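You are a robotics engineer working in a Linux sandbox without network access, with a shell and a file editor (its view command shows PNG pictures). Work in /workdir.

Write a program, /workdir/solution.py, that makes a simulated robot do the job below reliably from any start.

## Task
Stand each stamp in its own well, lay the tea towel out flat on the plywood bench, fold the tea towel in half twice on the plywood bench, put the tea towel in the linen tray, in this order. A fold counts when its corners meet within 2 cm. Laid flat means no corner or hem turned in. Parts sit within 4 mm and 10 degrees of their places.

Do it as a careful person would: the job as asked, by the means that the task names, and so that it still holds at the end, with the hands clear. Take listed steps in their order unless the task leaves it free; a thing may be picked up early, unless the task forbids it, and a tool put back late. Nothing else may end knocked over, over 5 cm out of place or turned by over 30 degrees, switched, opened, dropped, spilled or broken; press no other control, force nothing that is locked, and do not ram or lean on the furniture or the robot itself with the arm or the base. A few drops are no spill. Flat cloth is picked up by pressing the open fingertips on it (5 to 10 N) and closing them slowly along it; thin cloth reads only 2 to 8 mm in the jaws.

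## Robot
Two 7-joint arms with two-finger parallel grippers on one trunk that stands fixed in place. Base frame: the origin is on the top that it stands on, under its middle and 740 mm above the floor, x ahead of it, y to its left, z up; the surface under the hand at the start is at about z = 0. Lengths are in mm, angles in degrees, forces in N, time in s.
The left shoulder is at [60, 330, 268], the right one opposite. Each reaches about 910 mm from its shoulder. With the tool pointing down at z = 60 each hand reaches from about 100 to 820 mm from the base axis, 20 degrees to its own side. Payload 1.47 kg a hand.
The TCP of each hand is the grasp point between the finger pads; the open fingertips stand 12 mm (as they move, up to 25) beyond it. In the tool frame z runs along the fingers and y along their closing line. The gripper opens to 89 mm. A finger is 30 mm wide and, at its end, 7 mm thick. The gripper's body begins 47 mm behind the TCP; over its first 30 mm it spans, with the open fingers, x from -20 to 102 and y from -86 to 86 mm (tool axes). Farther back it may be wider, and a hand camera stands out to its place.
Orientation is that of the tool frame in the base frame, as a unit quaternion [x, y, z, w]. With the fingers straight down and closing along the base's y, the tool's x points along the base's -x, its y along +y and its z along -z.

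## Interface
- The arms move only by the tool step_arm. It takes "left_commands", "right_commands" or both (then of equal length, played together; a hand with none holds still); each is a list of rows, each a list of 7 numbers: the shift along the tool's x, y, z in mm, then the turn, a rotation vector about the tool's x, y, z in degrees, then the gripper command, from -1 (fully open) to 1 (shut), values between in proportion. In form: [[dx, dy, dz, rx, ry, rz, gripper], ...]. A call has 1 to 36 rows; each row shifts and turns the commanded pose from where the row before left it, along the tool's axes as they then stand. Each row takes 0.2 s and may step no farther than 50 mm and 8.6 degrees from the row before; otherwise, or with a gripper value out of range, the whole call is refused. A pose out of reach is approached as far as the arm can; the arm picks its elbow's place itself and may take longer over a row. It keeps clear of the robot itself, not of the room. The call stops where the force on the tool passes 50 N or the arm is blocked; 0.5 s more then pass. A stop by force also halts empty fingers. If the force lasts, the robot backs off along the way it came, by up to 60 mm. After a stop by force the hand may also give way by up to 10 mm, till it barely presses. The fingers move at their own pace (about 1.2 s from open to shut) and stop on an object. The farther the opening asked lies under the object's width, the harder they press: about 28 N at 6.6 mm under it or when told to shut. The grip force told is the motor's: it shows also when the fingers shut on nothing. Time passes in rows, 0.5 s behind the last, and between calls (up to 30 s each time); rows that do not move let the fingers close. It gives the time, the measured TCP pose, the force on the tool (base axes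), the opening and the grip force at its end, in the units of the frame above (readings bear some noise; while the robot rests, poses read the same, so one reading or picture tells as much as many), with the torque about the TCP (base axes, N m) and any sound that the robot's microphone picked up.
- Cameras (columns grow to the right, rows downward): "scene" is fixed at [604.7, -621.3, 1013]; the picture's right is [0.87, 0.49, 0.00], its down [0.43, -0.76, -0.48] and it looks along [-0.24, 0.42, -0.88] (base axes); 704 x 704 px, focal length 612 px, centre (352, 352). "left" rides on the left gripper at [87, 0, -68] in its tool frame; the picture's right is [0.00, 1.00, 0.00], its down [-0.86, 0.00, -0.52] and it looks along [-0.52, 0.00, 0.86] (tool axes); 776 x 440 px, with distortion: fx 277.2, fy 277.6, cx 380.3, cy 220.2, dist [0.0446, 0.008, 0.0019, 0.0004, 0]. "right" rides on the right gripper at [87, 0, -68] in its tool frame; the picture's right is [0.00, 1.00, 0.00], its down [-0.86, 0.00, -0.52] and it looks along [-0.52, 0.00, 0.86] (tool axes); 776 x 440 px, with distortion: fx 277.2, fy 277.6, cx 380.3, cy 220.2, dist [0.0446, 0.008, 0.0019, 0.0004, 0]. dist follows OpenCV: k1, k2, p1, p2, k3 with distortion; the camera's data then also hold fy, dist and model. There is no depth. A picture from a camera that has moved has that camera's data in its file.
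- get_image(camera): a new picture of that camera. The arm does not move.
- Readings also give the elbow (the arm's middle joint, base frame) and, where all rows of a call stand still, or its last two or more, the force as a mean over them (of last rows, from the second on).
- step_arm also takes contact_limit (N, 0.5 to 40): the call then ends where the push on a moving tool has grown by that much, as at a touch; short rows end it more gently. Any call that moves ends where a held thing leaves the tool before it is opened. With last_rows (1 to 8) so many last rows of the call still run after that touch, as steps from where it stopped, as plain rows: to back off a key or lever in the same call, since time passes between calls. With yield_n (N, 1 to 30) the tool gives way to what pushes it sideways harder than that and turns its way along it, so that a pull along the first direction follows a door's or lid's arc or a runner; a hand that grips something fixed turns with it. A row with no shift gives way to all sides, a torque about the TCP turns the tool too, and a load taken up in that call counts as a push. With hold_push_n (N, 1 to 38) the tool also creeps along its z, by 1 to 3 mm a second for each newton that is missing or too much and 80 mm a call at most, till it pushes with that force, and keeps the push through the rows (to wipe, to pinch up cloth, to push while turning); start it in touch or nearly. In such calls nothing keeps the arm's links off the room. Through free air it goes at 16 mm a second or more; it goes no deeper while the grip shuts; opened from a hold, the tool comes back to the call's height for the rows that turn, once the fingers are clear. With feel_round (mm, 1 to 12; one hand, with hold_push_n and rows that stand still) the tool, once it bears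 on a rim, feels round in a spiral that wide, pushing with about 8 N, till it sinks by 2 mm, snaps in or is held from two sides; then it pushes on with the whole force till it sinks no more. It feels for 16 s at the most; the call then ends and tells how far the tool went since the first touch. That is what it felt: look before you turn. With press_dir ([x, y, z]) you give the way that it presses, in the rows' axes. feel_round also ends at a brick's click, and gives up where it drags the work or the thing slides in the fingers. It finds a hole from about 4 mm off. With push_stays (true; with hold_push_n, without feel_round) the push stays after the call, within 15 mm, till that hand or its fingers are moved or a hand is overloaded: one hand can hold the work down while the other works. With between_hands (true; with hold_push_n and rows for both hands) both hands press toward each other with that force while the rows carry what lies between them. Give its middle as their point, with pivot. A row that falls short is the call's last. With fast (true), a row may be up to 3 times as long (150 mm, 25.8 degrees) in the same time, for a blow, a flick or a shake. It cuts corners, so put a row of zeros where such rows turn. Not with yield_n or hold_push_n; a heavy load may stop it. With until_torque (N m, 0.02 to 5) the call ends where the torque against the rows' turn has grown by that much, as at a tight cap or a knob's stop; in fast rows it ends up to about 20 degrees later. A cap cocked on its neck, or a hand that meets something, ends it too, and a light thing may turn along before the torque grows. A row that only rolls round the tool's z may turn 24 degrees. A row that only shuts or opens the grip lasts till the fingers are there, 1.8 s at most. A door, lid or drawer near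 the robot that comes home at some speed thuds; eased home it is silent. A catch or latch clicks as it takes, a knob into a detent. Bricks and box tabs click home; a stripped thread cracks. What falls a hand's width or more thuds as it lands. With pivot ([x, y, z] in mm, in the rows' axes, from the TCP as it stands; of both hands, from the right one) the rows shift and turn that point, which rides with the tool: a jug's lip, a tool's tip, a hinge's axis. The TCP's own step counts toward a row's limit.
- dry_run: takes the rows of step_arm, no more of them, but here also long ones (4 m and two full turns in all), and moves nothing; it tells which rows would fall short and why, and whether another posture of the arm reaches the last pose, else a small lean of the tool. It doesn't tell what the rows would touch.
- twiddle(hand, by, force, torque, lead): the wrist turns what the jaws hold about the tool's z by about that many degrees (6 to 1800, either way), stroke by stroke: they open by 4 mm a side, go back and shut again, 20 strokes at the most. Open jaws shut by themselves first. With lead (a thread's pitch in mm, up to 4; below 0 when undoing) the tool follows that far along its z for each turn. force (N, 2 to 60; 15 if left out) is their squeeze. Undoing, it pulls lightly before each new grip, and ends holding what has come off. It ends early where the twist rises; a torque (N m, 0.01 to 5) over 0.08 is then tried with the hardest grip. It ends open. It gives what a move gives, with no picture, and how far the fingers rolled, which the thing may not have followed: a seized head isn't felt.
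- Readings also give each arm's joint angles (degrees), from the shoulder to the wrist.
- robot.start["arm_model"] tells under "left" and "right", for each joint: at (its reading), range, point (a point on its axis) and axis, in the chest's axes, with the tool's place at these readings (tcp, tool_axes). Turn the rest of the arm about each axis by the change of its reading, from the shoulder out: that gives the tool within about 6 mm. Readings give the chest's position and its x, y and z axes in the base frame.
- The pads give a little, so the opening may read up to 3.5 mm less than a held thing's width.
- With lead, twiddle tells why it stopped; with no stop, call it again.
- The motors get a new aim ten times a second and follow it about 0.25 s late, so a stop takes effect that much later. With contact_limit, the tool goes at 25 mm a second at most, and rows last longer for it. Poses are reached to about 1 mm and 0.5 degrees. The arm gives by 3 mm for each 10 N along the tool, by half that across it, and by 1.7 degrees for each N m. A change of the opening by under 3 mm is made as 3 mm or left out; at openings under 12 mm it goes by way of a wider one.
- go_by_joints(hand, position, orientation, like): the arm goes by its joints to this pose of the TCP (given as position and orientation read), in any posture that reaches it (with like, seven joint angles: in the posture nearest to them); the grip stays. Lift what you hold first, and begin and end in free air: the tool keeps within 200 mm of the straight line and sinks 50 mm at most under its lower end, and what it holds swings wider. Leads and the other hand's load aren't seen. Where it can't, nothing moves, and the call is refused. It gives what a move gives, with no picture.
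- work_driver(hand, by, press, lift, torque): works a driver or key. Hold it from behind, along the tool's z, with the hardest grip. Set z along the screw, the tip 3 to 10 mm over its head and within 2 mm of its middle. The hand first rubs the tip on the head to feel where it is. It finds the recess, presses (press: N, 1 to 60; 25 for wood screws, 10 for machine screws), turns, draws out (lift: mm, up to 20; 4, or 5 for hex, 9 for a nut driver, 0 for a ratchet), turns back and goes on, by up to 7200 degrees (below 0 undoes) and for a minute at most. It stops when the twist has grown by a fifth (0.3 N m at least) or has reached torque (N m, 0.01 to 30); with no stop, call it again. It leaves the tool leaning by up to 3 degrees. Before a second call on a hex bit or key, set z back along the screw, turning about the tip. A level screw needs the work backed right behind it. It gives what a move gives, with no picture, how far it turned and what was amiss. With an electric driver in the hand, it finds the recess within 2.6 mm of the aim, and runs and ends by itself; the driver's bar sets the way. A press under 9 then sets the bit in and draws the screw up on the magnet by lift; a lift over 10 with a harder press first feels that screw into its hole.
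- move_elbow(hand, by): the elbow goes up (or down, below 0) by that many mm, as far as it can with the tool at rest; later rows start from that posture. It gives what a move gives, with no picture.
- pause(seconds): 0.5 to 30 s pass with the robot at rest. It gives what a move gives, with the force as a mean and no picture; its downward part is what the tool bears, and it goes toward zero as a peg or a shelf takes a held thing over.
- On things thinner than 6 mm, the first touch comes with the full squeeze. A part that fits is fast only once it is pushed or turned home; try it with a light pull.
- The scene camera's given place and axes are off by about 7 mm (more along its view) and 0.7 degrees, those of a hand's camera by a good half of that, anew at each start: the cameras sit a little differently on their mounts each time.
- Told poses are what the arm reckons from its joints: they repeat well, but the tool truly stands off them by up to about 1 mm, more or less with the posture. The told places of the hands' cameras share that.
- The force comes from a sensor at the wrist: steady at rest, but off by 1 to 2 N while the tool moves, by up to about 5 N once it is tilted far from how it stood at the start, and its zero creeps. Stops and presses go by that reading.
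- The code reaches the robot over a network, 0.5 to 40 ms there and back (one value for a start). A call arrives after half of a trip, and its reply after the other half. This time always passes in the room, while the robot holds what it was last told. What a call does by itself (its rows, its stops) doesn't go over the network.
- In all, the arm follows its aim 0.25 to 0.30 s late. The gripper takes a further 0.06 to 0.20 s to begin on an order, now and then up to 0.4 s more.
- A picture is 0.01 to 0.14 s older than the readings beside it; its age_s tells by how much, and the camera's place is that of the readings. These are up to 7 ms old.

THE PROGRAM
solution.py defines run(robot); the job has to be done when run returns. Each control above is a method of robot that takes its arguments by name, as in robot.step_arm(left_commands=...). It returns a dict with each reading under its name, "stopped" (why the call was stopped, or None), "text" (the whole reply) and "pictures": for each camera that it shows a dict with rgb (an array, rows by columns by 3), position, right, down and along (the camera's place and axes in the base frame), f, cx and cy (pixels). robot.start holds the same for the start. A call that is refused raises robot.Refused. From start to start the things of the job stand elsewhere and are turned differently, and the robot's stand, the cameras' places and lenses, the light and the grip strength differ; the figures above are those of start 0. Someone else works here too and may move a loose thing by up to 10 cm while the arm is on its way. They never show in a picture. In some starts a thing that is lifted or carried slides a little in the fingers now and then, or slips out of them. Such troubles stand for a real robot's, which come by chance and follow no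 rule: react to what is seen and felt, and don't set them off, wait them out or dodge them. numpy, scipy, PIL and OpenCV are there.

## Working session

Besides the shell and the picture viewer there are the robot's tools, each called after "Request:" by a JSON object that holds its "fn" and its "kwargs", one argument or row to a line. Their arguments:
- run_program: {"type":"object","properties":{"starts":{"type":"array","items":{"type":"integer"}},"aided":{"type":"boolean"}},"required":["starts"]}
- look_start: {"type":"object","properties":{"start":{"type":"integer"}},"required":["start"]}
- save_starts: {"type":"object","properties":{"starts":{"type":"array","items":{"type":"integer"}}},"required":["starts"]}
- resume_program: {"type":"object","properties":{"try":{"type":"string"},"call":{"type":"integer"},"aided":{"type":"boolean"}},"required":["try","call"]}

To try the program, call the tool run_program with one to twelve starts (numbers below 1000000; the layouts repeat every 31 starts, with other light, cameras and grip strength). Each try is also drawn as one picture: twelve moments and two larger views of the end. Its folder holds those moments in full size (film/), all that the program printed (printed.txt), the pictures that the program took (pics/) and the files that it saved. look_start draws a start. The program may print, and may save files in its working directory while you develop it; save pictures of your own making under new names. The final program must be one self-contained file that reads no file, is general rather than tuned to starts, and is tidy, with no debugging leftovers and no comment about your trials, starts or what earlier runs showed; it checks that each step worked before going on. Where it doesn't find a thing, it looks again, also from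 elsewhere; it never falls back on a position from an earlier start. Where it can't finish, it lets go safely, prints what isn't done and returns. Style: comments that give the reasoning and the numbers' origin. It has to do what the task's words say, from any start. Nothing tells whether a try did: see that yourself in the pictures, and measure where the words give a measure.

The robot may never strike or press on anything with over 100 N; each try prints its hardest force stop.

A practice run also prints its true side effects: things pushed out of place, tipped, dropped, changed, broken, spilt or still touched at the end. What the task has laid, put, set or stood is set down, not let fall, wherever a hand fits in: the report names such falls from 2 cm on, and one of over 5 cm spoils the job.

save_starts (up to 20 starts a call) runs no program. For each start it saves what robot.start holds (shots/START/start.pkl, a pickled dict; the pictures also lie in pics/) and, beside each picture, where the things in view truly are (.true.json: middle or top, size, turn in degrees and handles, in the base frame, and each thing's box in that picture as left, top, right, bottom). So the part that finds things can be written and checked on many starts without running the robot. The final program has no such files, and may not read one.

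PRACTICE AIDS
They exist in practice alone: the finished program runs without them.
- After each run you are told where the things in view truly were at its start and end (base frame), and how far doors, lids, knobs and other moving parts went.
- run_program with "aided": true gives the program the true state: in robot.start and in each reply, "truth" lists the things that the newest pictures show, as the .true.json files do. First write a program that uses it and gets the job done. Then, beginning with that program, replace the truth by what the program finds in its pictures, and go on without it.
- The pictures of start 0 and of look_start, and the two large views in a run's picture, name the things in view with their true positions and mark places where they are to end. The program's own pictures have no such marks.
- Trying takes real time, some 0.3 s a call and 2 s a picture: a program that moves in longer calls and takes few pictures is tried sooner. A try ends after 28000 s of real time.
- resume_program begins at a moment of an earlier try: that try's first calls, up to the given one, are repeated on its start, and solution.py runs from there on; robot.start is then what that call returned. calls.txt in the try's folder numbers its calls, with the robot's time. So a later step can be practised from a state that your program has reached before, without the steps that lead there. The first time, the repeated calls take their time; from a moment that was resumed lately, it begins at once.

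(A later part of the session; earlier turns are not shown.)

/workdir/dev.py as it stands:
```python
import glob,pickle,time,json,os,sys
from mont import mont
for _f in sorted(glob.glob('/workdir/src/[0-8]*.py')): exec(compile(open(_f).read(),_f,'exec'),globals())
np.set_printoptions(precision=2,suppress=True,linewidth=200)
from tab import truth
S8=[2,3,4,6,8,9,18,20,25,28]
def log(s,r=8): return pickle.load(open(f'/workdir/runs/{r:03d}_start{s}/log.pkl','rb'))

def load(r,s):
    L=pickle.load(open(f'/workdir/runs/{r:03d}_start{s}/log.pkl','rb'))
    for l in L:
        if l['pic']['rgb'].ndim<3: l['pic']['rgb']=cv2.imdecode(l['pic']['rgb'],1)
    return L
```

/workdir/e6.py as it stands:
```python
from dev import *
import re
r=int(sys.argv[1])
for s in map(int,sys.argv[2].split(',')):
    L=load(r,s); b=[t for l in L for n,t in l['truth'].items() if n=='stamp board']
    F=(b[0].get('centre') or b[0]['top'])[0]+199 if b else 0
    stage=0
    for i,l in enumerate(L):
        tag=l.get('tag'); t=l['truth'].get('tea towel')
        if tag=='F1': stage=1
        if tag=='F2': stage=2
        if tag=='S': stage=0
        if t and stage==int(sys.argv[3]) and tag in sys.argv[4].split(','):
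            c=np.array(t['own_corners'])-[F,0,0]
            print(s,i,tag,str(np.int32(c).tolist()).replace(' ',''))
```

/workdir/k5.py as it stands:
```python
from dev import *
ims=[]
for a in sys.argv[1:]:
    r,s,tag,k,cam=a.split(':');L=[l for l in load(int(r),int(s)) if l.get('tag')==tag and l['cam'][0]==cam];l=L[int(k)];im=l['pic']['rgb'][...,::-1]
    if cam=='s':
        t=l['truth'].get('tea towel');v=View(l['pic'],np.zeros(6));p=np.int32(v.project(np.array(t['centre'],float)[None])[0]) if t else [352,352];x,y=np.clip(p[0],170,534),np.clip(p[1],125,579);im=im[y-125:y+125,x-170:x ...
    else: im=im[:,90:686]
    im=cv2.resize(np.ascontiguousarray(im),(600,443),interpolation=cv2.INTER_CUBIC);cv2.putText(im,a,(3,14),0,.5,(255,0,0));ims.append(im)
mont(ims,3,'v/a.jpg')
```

View /workdir/v/a.jpg

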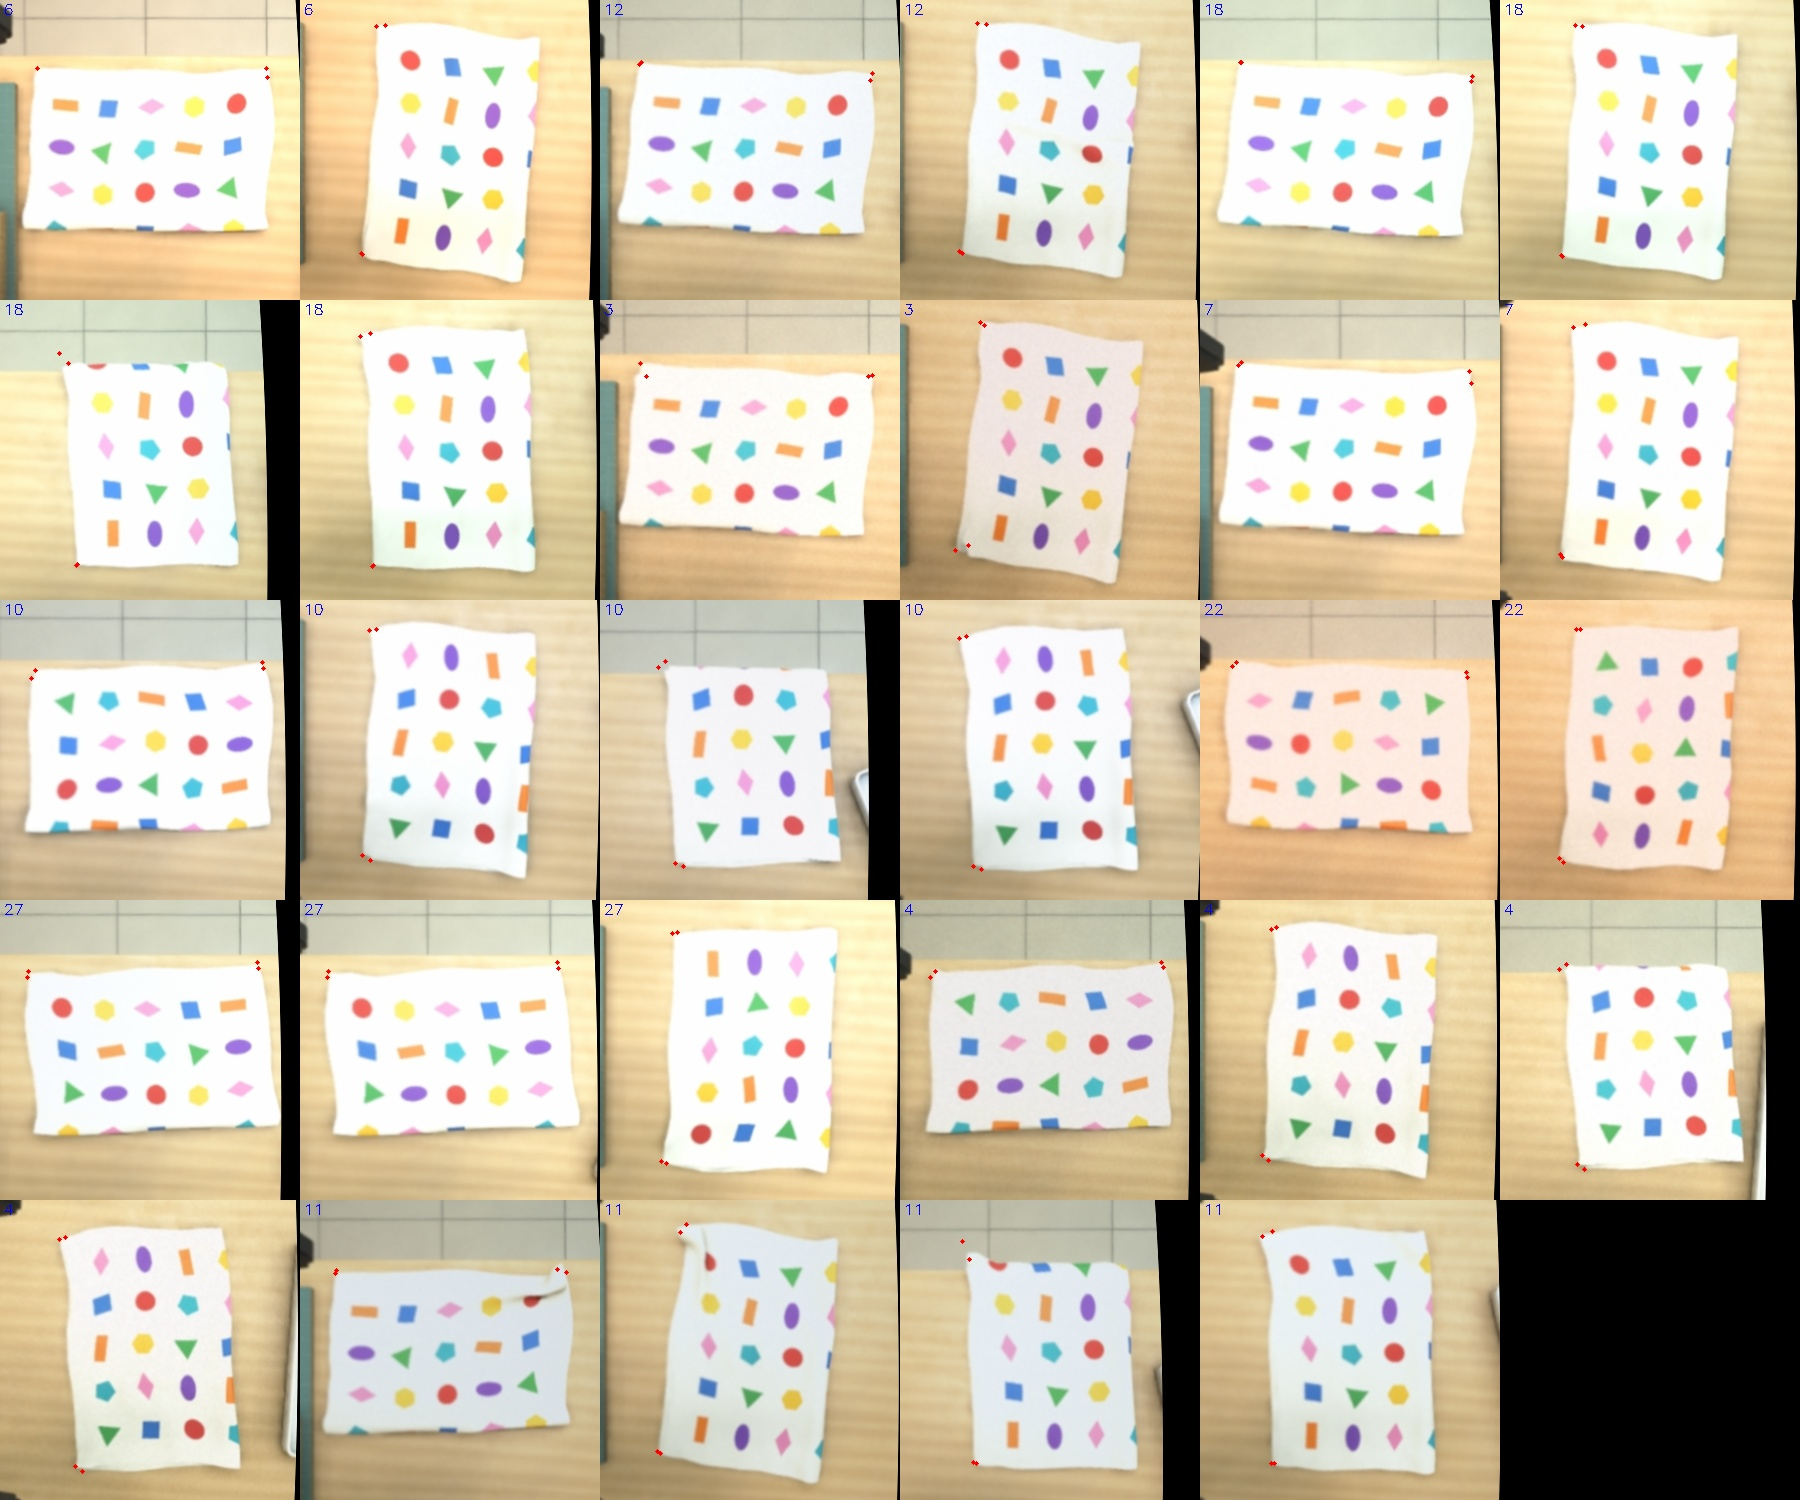

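```bash
cd /workdir && grep -n "SECOND_FOLD =\|FIRST_FOLD =\|JAWS_OUT" src_029/*.py; sed -n '/def lay_over/,/def fold_once/p;/def fold_again/,/def put_in_tray/p' src_029/80_job.py; sed -n '/def take_corners/,/def carry/p;/def drop_corners/,/# ----/p' src_029/75_cloth.py; python3 e6.py 29 1,2,20,27 1 apex,check,laid,folded | tail -60; python3 e6.py 28 0,1,18,22,26,30,31,32 1 laid,folded,apex; ls runs/028_start0
```

```text
src_029/80_job.py:7:JAWS_OUT = 27.0                       # the jaws' middle beyond the bench's edge; the gripper's body then clears it
src_029/80_job.py:12:FIRST_FOLD = [(204, 55, 80), (165, 55, 80), (105, 52, 88), (60, 45, 35), (24, 45, 8), (15, 45, 0)]
src_029/80_job.py:13:SECOND_FOLD = [(145, 55, 90), (110, 52, 100), (58, 47, 112), (24, 45, 148), (18, 45, 155)]
src_029/80_job.py:137:        self.cloth.take_corners(self.front + JAWS_OUT, ends[:, 1], BITE[layers])
    def lay_over(self, guess, lying, held, side, stations, layers):
        """Lay the held end on the lying one: ahead in the first fold, back in the second. Each end is given as
        its two corners and the marks next to it; `guess` is about where the lying one is. Where the cloth isn't
        true, the held end stands to the left of the other by `side`, and is eased over on the way.

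        The hands come down a roof's slope, so that the part in the air hangs straight and pulls at nothing.
        Where the corners land is settled early, when the fold forms; the hands can't change it at the end.
        So the print is checked half-way down, and if the fold isn't right, they go up and form it anew."""
        span, leads = self.cloth.span(), np.full(2, X["lead"][layers - 1] * 1.0)
        tests = list(X["tests"][layers - 1])  #DBG
        for again in range(len(tests) + 3, -1, -1):
            fit = Fit(guess, lying[1], whole_shapes(self.arms.look(LEFT), layers))
            tw("apex", mount=self.arms.mount[LEFT])  #DBG
            if fit.count < 3:
                raise Undone("the tea towel shifted while it was folded")
            guess, corners = fit.sheet, fit.points(lying[0])
            across = unit(corners[0] - corners[1])
            onward, ends = turned(across, -90 if layers == 1 else 90), pair_at(corners.mean(0), bearing(across), span)
            note("EXP apex", fit.count, I(corners - [self.front, 0]), "true", I(near_true(self, corners, 1) - corners), "side", round(side))  #DBG
            late = X["late"]
            if tests: c, g, late = tests.pop(0); leads = c - g * side * np.array([1, -1])  #DBG

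            def station(short, aside, z, *angles):
                return (ends - np.outer(short, onward) + aside * across, z, *angles)

            top = station(stations[0][0] + 28 - leads, side * late, *stations[0])
            self.cloth.carry([top, station(stations[1][0] - leads, side * late * 0.6, *stations[1]),
                              station(stations[2][0] - leads, 0, *stations[2])], 14.0)
            shapes = whole_shapes(self.arms.look(LEFT), layers + 2)
            tw("check", mount=self.arms.mount[LEFT])  #DBG
            over = overshoot(sheet_through(held[0], corners, 1), held, shapes, onward)
            f2 = Fit(guess, lying[1][np.linalg.norm(lying[1][:, :2] - lying[0].mean(0), axis=1) < 999], shapes)  #DBG
            say("EXP lay", I(leads), late, "side", round(side), "over", over is not None and I(over), overshoot.more, "low", f2.count, f2.count > 1 and I(f2.points(lying[0]) - corners))  #DBG
            if over is None:
                over = np.zeros(2)
            if not tests and (np.abs(over).max() < X["tol"] or not again):
                break
            self.cloth.carry([station(stations[2][0] - leads, 0, *stations[2]),
                              station(stations[1][0] - leads, side * late * 0.6, *stations[1]), top], 14.0)
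            mean = over.mean()
            leads = np.clip(leads - 1.2 * mean - X["skew"] * (over - mean), -15, 40)
        # The lifted hem springs on by 10 mm as it lies down.
        self.cloth.carry([station(np.maximum(z - leads, 10) - over * (z < 50), 0, z, *angles) for z, *angles in stations[2:]], 12.0)
        snap(self.arms, "laid", "scene"); note("EXP laid", gaps())  #DBG
        self.cloth.drop_corners(20 + 2 * layers)
        snap(self.arms, "folded", "scene"); report(self, "F%d" % layers, onward, across)  #DBG

    def fold_once(self):
    def fold_again(self):
        """After a quarter turn the first fold lies to the right, and the far end goes back onto the near one."""
        seen, fit = self.set_square(2)
        pattern, far, near = self.pattern, seen.box_end(1), seen.box_end(-1)
        uppers = fit.points(pattern.far[::-1])
        say("EXP F1seen", I(seen.box[2]), "upper-outline", I(uppers - [far[0], near[0]]), "lengths", I(np.linalg.norm(uppers - [far[1], near[1]], axis=1)), I(np.linalg.norm(pattern.far - pattern.near, axis=1)[::-1] / 2))  #DBG
        # Both ends are counted from the first fold; then the corners, which may differ, meet on average.
        far[0] = far[1] + unit(far[0] - far[1]) * TOWEL[0] / 2
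        shift = [(fit.sheet.own(near[1]) - pattern.sides[0])[0], 0]
        lying = np.array([pattern.far[0], pattern.sides[0]]) + shift
        side = (far[1] - near[1]) @ unit(np.subtract(*fit.points(lying)))
        # The towel is narrower now, and the left elbow will swing out toward the wall.
        self.lane = np.clip(self.board_side - 235, self.lane - 40, self.lane)
        motion = self.take_end(seen, far, 2)
        span = self.cloth.span() - 3
        self.cloth.carry([(self.cloth.tips(), 20, 55), (self.at(-10, span), 60, 55, 30), (self.at(25, span), 105, 55, 65),
                          (self.at(88, span), *SECOND_FOLD[0])], 15.0)
        guess = Sheet(motion.point(fit.sheet.middle) + [15, 0], fit.sheet.yaw + motion.yaw, 1)
        self.lay_over(guess, (lying, pattern.part((1, 3), (1, 2))),
                      (np.array([pattern.near[1], pattern.sides[1]]), pattern.part((-3, -1), (-1, -1))), side, SECOND_FOLD, 2)

    # ---- into the tray

    def put_in_tray(self):
    def take_corners(self, x, sides, bite):
        """The open jaws go down beside two corners that stick out over the bench's edge, then in round them.
        The lower finger, from 46 mm down, scoops up a corner that droops; the upper one shuts on it."""
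        def through(*stations):
            return {hand: [opened(corner_pose(hand, [x, y + SIDE[hand] * out], z, 55), opening)
                           for out, z, opening in stations] for hand, y in zip(SIDE, sides)}

        self.arms.go(through((20, 45, 75)), 30.0)
        if self.arms.move(through((20, -46, 75)), 12.0, contact_limit=6):
            raise Trouble("a hand met the bench on its way to a corner")
        self.arms.go(through((-bite, -46, 75)), 8.0)
        self.arms.move(through((-bite, -12, 45), (-bite, -2, 22), (-bite, 0, 12), (-bite, 0, 0)), 4.0)
        self.arms.grip({hand: 0.0 for hand in SIDE})
        self.by_corners = True
        snap(self.arms, "held", "scene"); jaws(self.arms)  #DBG
        self.check_hold(SIDE)

    def carry(self, stations, step, **options):
    def drop_corners(self, opening):
        """Lift the upper fingers, and draw the hands off along their own length, so that nothing is dragged."""
        self.arms.step({hand: [opened(changed(self.arms.pose(hand), opening=3), opening)] * 4 for hand in SIDE})
        self.by_corners = False
        self.arms.move({hand: [changed(self.arms.pose(hand), back=44)] for hand in SIDE}, 6.0)
        self.arms.move({hand: [changed(self.arms.pose(hand), up=70)] for hand in SIDE}, 20.0)

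    # ---- after a mishap
1 44 apex [[-271,82,1],[-275,69,1],[-89,43,162],[-90,35,159]]
1 45 check [[-284,83,1],[-285,69,1],[-236,68,79],[-237,60,74]]
1 46 apex [[-284,83,1],[-286,69,1],[-118,68,163],[-119,60,160]]
1 47 check [[-293,82,1],[-293,68,1],[-244,74,80],[-245,67,75]]
1 48 apex [[-294,82,1],[-294,67,1],[-127,84,163],[-128,75,160]]
1 49 check [[-302,80,1],[-300,66,1],[-242,80,80],[-243,73,75]]
1 50 apex [[-303,80,1],[-301,66,1],[-126,101,163],[-127,93,160]]
1 51 check [[-310,78,1],[-307,64,1],[-256,83,80],[-257,75,75]]
1 52 apex [[-311,77,1],[-308,63,1],[-143,115,164],[-144,106,161]]
1 53 check [[-320,74,1],[-314,60,1],[-274,81,80],[-275,74,75]]
1 54 apex [[-321,74,1],[-315,60,1],[-166,127,164],[-166,119,161]]
1 55 check [[-329,69,1],[-322,57,1],[-276,84,81],[-278,77,76]]
1 56 laid [[-331,76,5],[-322,56,1],[-309,71,40],[-309,65,33]]
1 57 folded [[-332,76,2],[-321,55,1],[-327,69,7],[-327,59,5]]
2 37 apex [[-271,30,1],[-276,6,1],[-90,-16,164],[-91,-17,157]]
2 38 check [[-281,30,1],[-284,6,1],[-231,6,81],[-230,6,74]]
2 39 apex [[-281,30,1],[-284,5,1],[-114,2,164],[-115,1,157]]
2 40 check [[-293,29,1],[-293,4,1],[-262,11,81],[-261,11,74]]
2 41 laid [[-293,29,1],[-293,4,1],[-277,14,39],[-272,13,33]]
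2 42 folded [[-294,28,1],[-294,3,1],[-286,18,4],[-286,13,4]]
20 38 apex [[-277,-17,5],[-275,-31,1],[-90,-54,162],[-91,-58,155]]
20 39 check [[-289,-18,5],[-286,-32,1],[-238,-31,78],[-237,-33,70]]
20 40 apex [[-289,-18,5],[-286,-32,1],[-121,-31,162],[-122,-35,155]]
20 41 check [[-301,-20,5],[-296,-33,1],[-272,-27,79],[-271,-29,71]]
20 42 laid [[-299,-13,5],[-296,-34,1],[-288,-25,37],[-283,-27,29]]
20 43 folded [[-300,-14,4],[-296,-35,1],[-300,-21,8],[-298,-31,8]]
27 47 apex [[-267,61,1],[-277,33,1],[-91,11,163],[-92,2,157]]
27 48 check [[-276,63,1],[-284,33,1],[-233,32,79],[-234,25,72]]
27 49 apex [[-276,63,1],[-284,33,1],[-115,31,163],[-116,22,157]]
27 50 check [[-281,63,1],[-287,33,1],[-238,37,80],[-238,29,72]]
27 51 apex [[-281,63,1],[-287,33,1],[-121,39,164],[-122,30,158]]
27 52 check [[-284,62,1],[-290,32,1],[-231,39,81],[-231,32,73]]
27 53 apex [[-284,62,1],[-289,32,1],[-114,47,163],[-115,38,157]]
27 54 check [[-288,62,1],[-292,32,1],[-239,41,80],[-240,33,72]]
27 55 apex [[-288,62,1],[-292,32,1],[-124,53,164],[-125,44,158]]
27 56 check [[-294,61,1],[-296,31,1],[-269,39,81],[-269,32,73]]
27 57 laid [[-295,61,1],[-296,31,1],[-283,40,39],[-282,34,30]]
27 58 folded [[-294,63,1],[-296,31,1],[-292,50,4],[-296,40,4]]
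0 41 apex [[-44,42,150],[-45,41,150],[-254,53,1],[-253,25,8]]
0 42 apex [[-44,42,150],[-45,41,150],[-254,53,1],[-253,25,8]]
0 43 laid [[-254,31,29],[-254,32,28],[-253,55,1],[-254,27,4]]
0 44 laid [[-254,31,29],[-254,32,28],[-253,55,1],[-254,27,4]]
1 34 apex [[-266,129,1],[-271,99,1],[-41,86,149],[-42,87,152]]
1 35 apex [[-266,129,1],[-271,99,1],[-41,86,149],[-42,87,152]]
1 36 laid [[-270,132,1],[-274,100,1],[-270,107,31],[-271,110,32]]
1 37 laid [[-270,132,1],[-274,100,1],[-270,107,30],[-271,110,32]]
18 34 apex [[-268,-166,2],[-267,-157,1],[-41,-145,152],[-42,-144,149]]
18 35 apex [[-268,-166,2],[-267,-157,1],[-41,-145,152],[-42,-144,149]]
18 36 laid [[-271,-172,1],[-270,-157,1],[-271,-159,34],[-268,-158,30]]
18 37 laid [[-271,-172,1],[-270,-157,1],[-271,-159,34],[-268,-158,30]]
22 34 apex [[-39,-153,149],[-38,-120,148],[-257,-131,1],[-257,-129,3]]
22 35 apex [[-39,-153,149],[-38,-120,148],[-257,-131,1],[-257,-129,3]]
22 36 laid [[-242,-142,37],[-259,-117,24],[-256,-131,1],[-256,-129,3]]
22 37 laid [[-242,-142,37],[-259,-117,24],[-256,-131,1],[-256,-129,3]]
26 34 apex [[-41,-170,157],[-40,-155,152],[-264,-168,1],[-263,-164,3]]
26 35 apex [[-41,-170,157],[-40,-155,152],[-264,-168,1],[-263,-164,3]]
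26 36 laid [[-261,-168,37],[-268,-155,29],[-277,-166,1],[-275,-162,3]]
26 37 laid [[-261,-168,37],[-268,-155,29],[-277,-166,1],[-275,-162,3]]
30 48 apex [[-278,3,1],[-282,-14,1],[-45,1,147],[-45,-4,151]]
30 49 apex [[-278,3,1],[-282,-14,1],[-45,1,147],[-45,-4,151]]
30 50 laid [[-286,6,1],[-287,-15,1],[-274,-9,37],[-277,-11,36]]
30 51 laid [[-286,6,1],[-287,-15,1],[-274,-9,37],[-277,-11,36]]
31 41 apex [[-43,39,150],[-44,42,151],[-260,51,1],[-262,17,6]]
31 42 apex [[-43,39,150],[-44,42,152],[-260,51,1],[-262,17,6]]
31 43 laid [[-263,25,35],[-261,29,36],[-255,52,1],[-258,18,4]]
31 44 laid [[-263,25,35],[-261,29,36],[-255,52,1],[-258,18,4]]
32 41 apex [[-266,106,1],[-262,98,3],[-41,92,152],[-40,76,150]]
32 42 apex [[-266,106,1],[-262,98,3],[-41,92,152],[-40,76,150]]
32 43 laid [[-273,106,1],[-269,99,3],[-258,106,41],[-267,93,34]]
32 44 laid [[-273,106,1],[-269,99,3],[-258,106,41],[-267,93,34]]
calls.txt
film
film.png
log.pkl
notes.txt
pics
printed.txt
solution.py
```

```bash
cd /workdir && python3 k5.py 31:27:check:-1:l 31:27:laid:-1:s 31:27:folded:-1:s 31:3:check:-1:l 31:3:laid:-1:s 31:3:folded:-1:s 31:10:check:-1:l 31:10:laid:1:s 31:10:folded:-1:s 29:27:check:-1:l 29:27:laid:1:s 29:27:folded:1:s
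```

```text
(no output)
```

View /workdir/v/a.jpg

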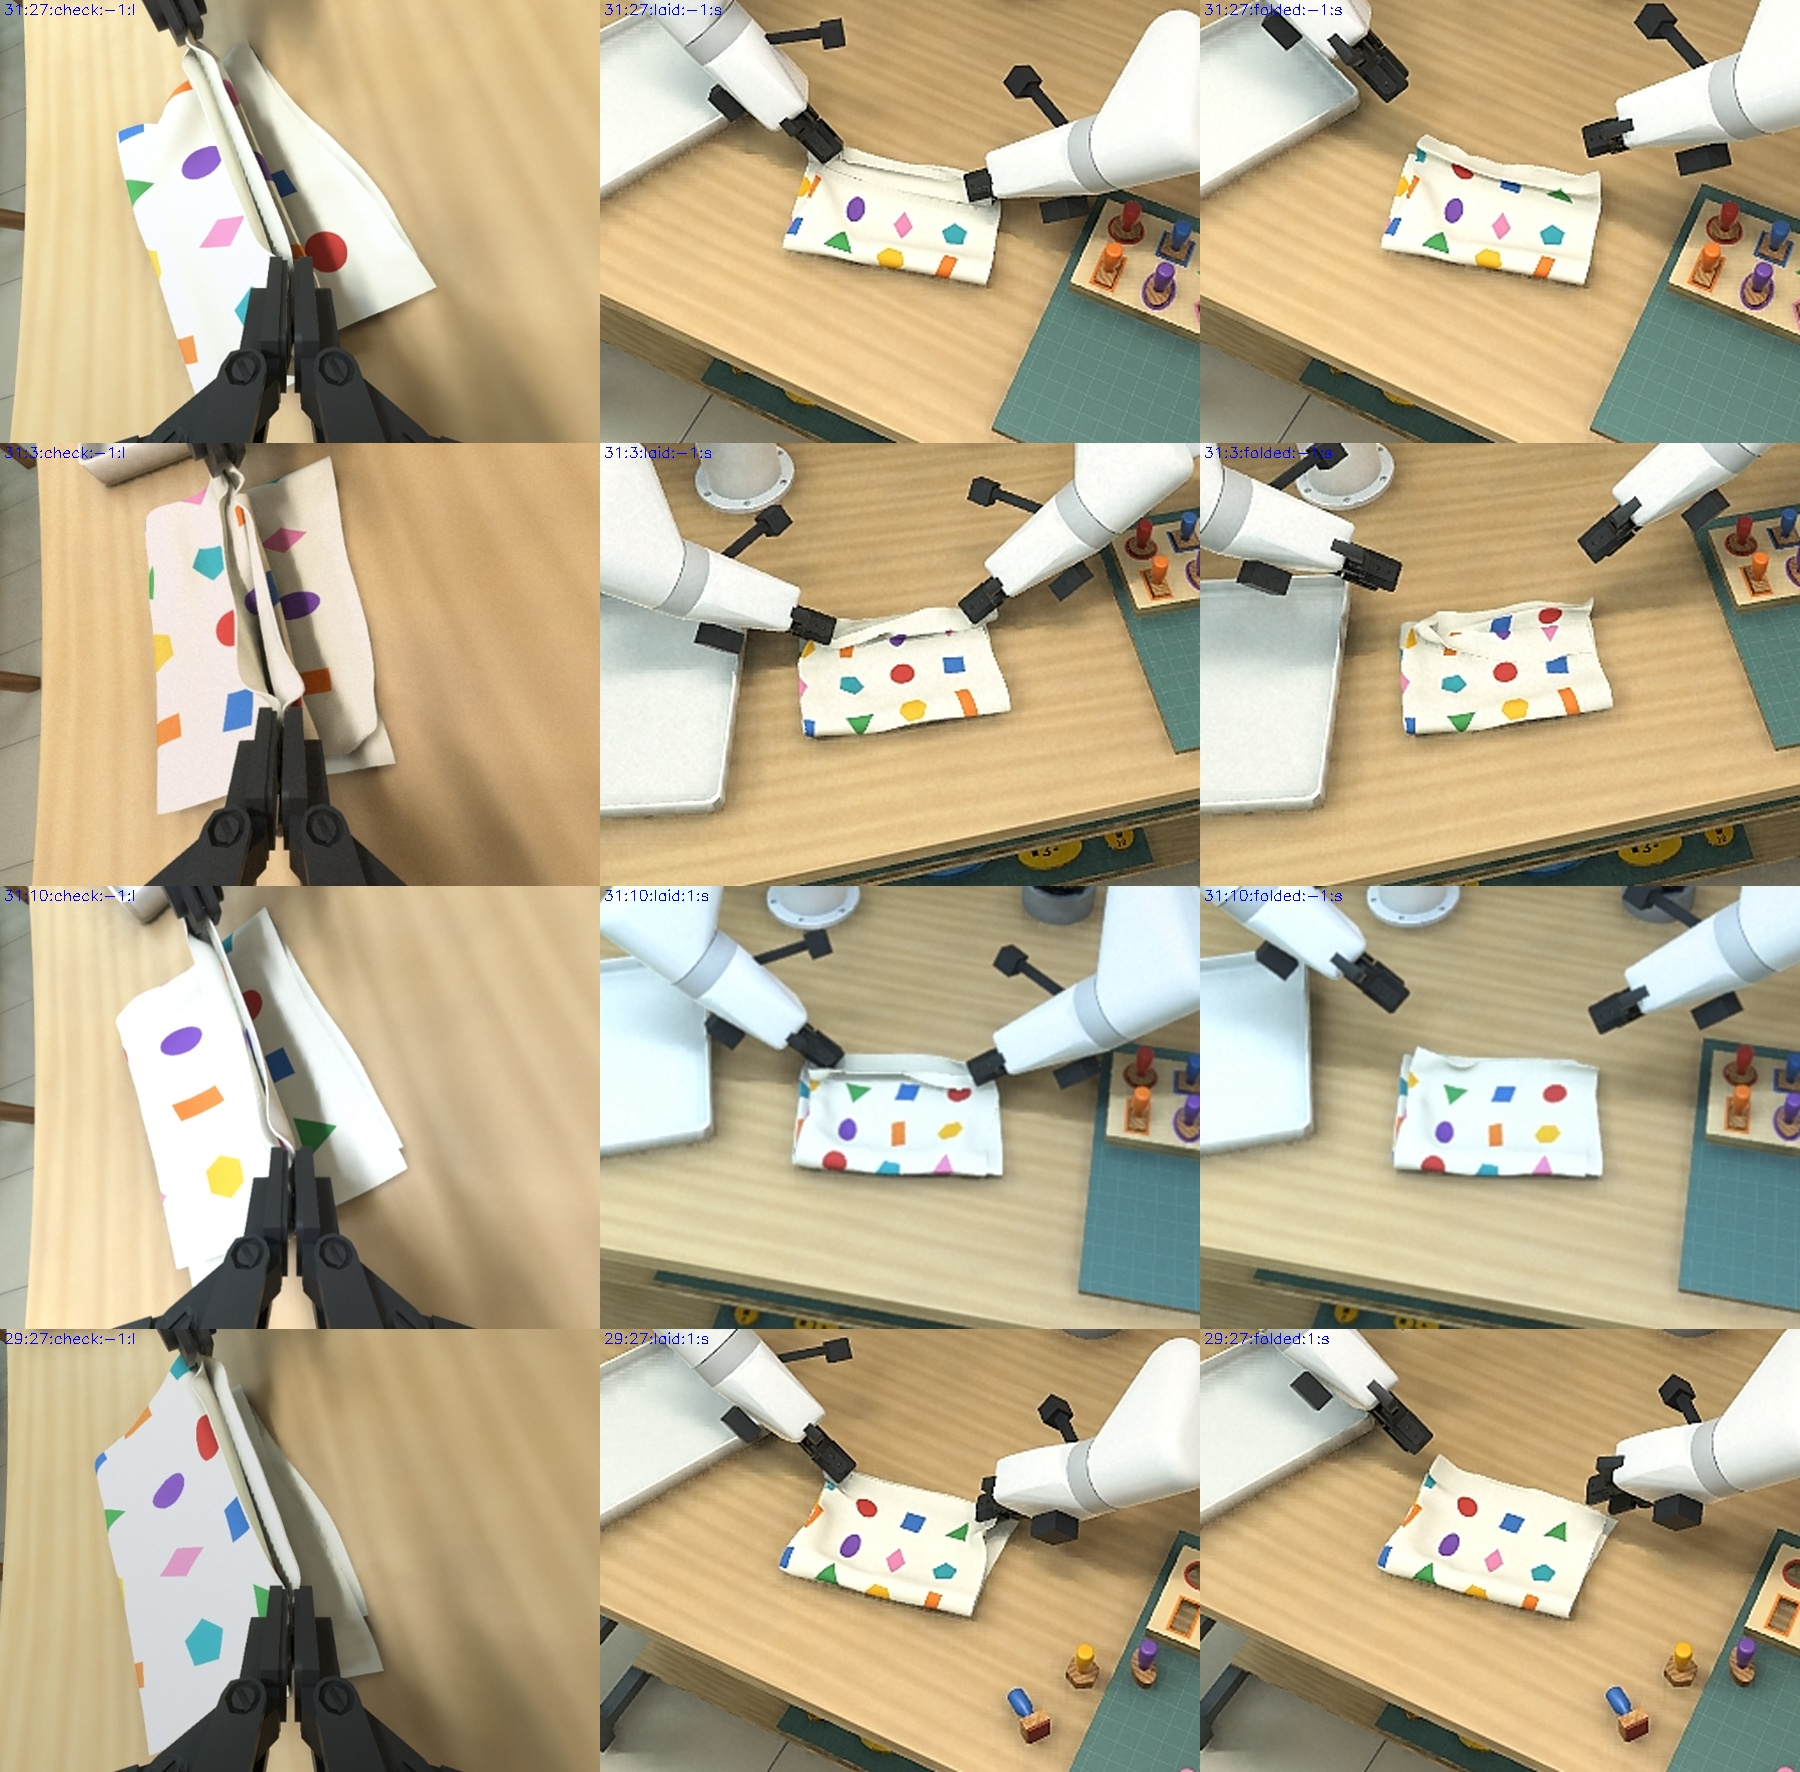

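```bash
cd /workdir && sed -n '/^OVERHANG\|^JAWS_OUT\|^BITE\|^X = /p;/def lay_over/,/def fold_once/p;/def fold_again/,/def put_in_tray/p;/def take_corners/,/def carry/p' runs/028_start0/solution.py; tail -2 runs/028_start0/solution.py | cut -c1-900; for s in 8 29 10; do grep "EXP tray" runs/031_start$s/notes.txt | head -12; done; for s in 6 12 18 3 7 22 27 4 11; do grep "EXP tray" runs/031_start$s/notes.txt | head -3; done
```

```text
X = dict(bite=[0, 17, 20, 0, 28], scoop=[0, 4.5, 7, 0, 12], sweep=18, carry="spine", flips=0)  #DBG
    def fold_again(self, seen):
        """The right side goes onto the left one. The right hand is the nearer; as it comes under the
        left forearm, it leans out of its way."""
        right, left = (np.array([seen.box_corner(ahead, side) for ahead in (1, -1)]) for side in (-1, 1))
        bar = bearing(right[0] - right[1])
        inward = np.outer([-1, 1], heading(bar)) * CORNER_INSET
        bite = self.cloth.take_edges(dict(zip(SIDE, right + inward)), heading(bar - 90),
                                     {LEFT: nearest(bar + 180, -180), RIGHT: nearest(bar, 0)}, 2)
        across = unit((left - right).mean(0))
        targets = pair_at(left.mean(0) - across * bite, bearing(left[0] - left[1]),
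                          np.linalg.norm(np.subtract(*self.cloth.tips())))
        self.fold_over(targets, 2, np.array([[8.0, 0.0], [-6.0, -18.0]]))

    def put_in_tray(self, seen):
def take_corners(self,ys,bite=20,deep=-42):
    C,A=self.cloth,self.arms;x=self.front+24;P=lambda d,z,w:{h:under(h,x,y+SIDE[h]*d,z,w) for h,y in ys.items()}
    way=lambda *st:{h:[p[h] for p in st] for h in ys}
    up={h:changed(A.pose(h),z=max(A.pose(h)[2],130)) for h in ys}
    A.go(way(up,{h:tip_pose(h,np.array([x-50,y+SIDE[h]*70,130]),-180,75,25*side(h)) for h,y in ys.items()},P(20,45,75)),30.0)
    e=A.move(way(P(20,deep,75)),12.0,contact_limit=6)
    if e: say("EXP down",e[:40],[A.tip(h) for h in ys])
    both(A,"beside",list(ys)[:1]);A.go(way(P(-bite,deep,75)),8.0)
    A.move(way(P(-bite,-12,45),P(-bite,-2,22),P(-bite,0,12),{h:changed(p,opening=0) for h,p in P(-bite,0,4).items()}),4.0);A.grip({h:0.0 for h in ys});both(A,"held",list(ys)[-1:])
    for h in ys:
        C.yaws[h]=-180;j=(own()-A.tip(h))@tool_axes(A.pose(h));note("EXP face",h[0],A.width(h),I(j[np.linalg.norm(j,axis=1)<70]))
    if min(A.width(h) for h in ys)<1: raise Trouble("corner not held")
def carry(self,stations,step):
TowelJob.run=e_run
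VAR={0: {'col1': 4, 'over': ('face', 80, 130, 20), 'f1': (20, 0.7, 45, 13, 22, 0), 'slant': 0, 'turn': 90, 'w': 80, 'f': 4, 'rate': 4, 'f2': (22, 45, 16, 24, 0, 155), 't': (20, 60, 40)}, 1: {'col1': 4, 'over': ('face', 90, 130, 20), 'f1': (20, 0.7, 45, 13, 22, 0), 'slant': 12, 'turn': 90, 'w': 80, 'f': 6, 'rate': 4, 'f2': (30, 45, 16, 24, 0, 155), 't': (20, 60, 40)}, 5: {'col1': 4, 'over': ('face', 80, 130, 20), 'f1': (20, 0.7, 45, 18, 22, 0), 'slant': 0, 'turn': 90, 'w': 80, 'f': 4, 'rate': 7, 'f2': (14, 45, 16, 24, 0, 155), 't': (20, 60, 40)}, 18: {'col1': 4, 'over': ('face', 90, 130, 20), 'f1': (20, 0.7, 45, 18, 22, 0), 'slant': 12, 'turn': -90, 'w': 80, 'f': 6, 'rate': 7, 'f2': (22, 45, 16, 24, 0, 155), 't': (20, 60, 40)}, 22: {'col1': 4, 'over': ('face', 80, 130, 20), 'f1': (20, 0.7, 45, 13, 22, 0), 'slant': 0, 'turn': -90, 'w': 80, 'f': 4, 'rate': 4, 'f2': (30, 45, 16, 24, 0, 155),
EXP tray (array([ 417., -383.]), -23) 0.56 [-1. -6.]
EXP tray (array([ 420., -383.]), -23) 0.51 [ 2. -6.]
EXP tray (array([ 417., -382.]), -23) 0.56 [-1. -5.]
EXP tray (array([ 417., -383.]), -23) 0.56 [-1. -6.]
EXP tray (array([ 420., -383.]), -23) 0.51 [ 2. -6.]
EXP tray (array([ 417., -382.]), -23) 0.56 [-1. -5.]
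EXP tray (array([ 417., -383.]), -23) 0.55 [-1. -6.]
EXP tray (array([ 417., -383.]), -23) 0.51 [-1. -6.]
EXP tray (array([ 417., -382.]), -23) 0.56 [-1. -5.]
EXP tray (array([ 417., -383.]), -23) 0.56 [-1. -6.]
EXP tray (array([ 420., -383.]), -23) 0.51 [ 2. -6.]
EXP tray (array([ 417., -382.]), -23) 0.56 [-1. -5.]
EXP tray (array([ 399., -356.]), 22) 0.54 [ -9. -19.]
EXP tray (array([ 402., -362.]), 16) 0.22 [ -6. -25.]
EXP tray (array([ 423., -340.]), 22) 0.51 [15. -3.]
EXP tray (array([ 405., -347.]), 22) 0.56 [ -3. -10.]
EXP tray (array([ 426., -416.]), 1) 0.31 [ 18. -79.]
EXP tray (array([ 399., -358.]), 23) 0.47 [ -9. -21.]
EXP tray (array([ 399., -356.]), 22) 0.54 [ -9. -19.]
EXP tray (array([ 411., -362.]), 23) 0.33 [  3. -25.]
EXP tray (array([ 396., -358.]), 23) 0.46 [-12. -21.]
EXP tray (array([ 399., -356.]), 22) 0.55 [ -9. -19.]
EXP tray (array([ 429., -416.]), 1) 0.31 [ 21. -79.]
EXP tray (array([ 396., -358.]), 23) 0.47 [-12. -21.]
EXP tray (array([ 375., -452.]), 21) 0.53 [0. 1.]
EXP tray (array([ 378., -455.]), 19) 0.56 [ 3. -2.]
EXP tray (array([ 375., -448.]), 22) 0.62 [0. 5.]
EXP tray (array([ 377., -476.]), 20) 0.55 [3. 0.]
EXP tray (array([ 377., -476.]), 20) 0.54 [3. 0.]
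EXP tray (array([ 374., -472.]), 21) 0.58 [0. 4.]
EXP tray (array([ 377., -476.]), 20) 0.53 [3. 0.]
EXP tray (array([ 377., -476.]), 20) 0.54 [3. 0.]
EXP tray (array([ 374., -472.]), 21) 0.58 [0. 4.]
EXP tray (array([ 377., -476.]), 20) 0.53 [3. 0.]
EXP tray (array([ 377., -476.]), 20) 0.55 [3. 0.]
EXP tray (array([ 374., -472.]), 21) 0.62 [0. 4.]
EXP tray (array([ 336., -368.]), -6) 0.98 [1. 1.]
EXP tray (array([ 335., -393.]), -6) 0.99 [1. 2.]
EXP tray (array([ 334., -394.]), -6) 0.92 [0. 1.]
EXP tray (array([ 297., -425.]), 27) 0.98 [-4.  1.]
EXP tray (array([ 296., -426.]), 27) 0.9 [-5.  0.]
EXP tray (array([ 321., -377.]), 10) 0.91 [6. 0.]
EXP tray (array([ 320., -378.]), 10) 0.95 [ 5. -1.]
EXP tray (array([ 319., -376.]), 10) 0.96 [4. 1.]
EXP tray (array([ 366., -458.]), -9) 0.96 [-4.  4.]
EXP tray (array([ 365., -459.]), -9) 0.96 [-5.  3.]
EXP tray (array([ 367., -460.]), -9) 0.97 [-3.  2.]
EXP tray (array([ 483., -485.]), 4) 0.86 [0. 6.]
EXP tray (array([ 485., -486.]), 4) 0.87 [2. 5.]
EXP tray (array([ 484., -484.]), 4) 0.86 [1. 7.]
EXP tray (array([ 411., -368.]), -10) 0.98 [1. 5.]
EXP tray (array([ 410., -369.]), -10) 0.98 [0. 4.]
EXP tray (array([ 444., -326.]), -24) 0.87 [-1.  3.]
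EXP tray (array([ 443., -327.]), -25) 0.91 [-2.  2.]
EXP tray (array([ 444., -368.]), -4) 0.87 [ 5. -2.]
EXP tray (array([ 443., -390.]), -4) 0.94 [4. 0.]
EXP tray (array([ 451., -394.]), -4) 0.94 [ 6. -1.]
EXP tray (array([ 411., -425.]), 12) 0.99 [ 0. -3.]
EXP tray (array([ 413., -426.]), 12) 0.98 [ 2. -4.]
```

```bash
cd /workdir && python3 k5.py 31:8:tray:0:r 31:8:tray:1:r 31:29:tray:0:r 31:29:tray:1:r 31:10:tray:0:r 31:10:tray:2:r 31:10:tray:3:r 31:10:tray:-2:r 31:27:tray:0:r
```

```text
(no output)
```

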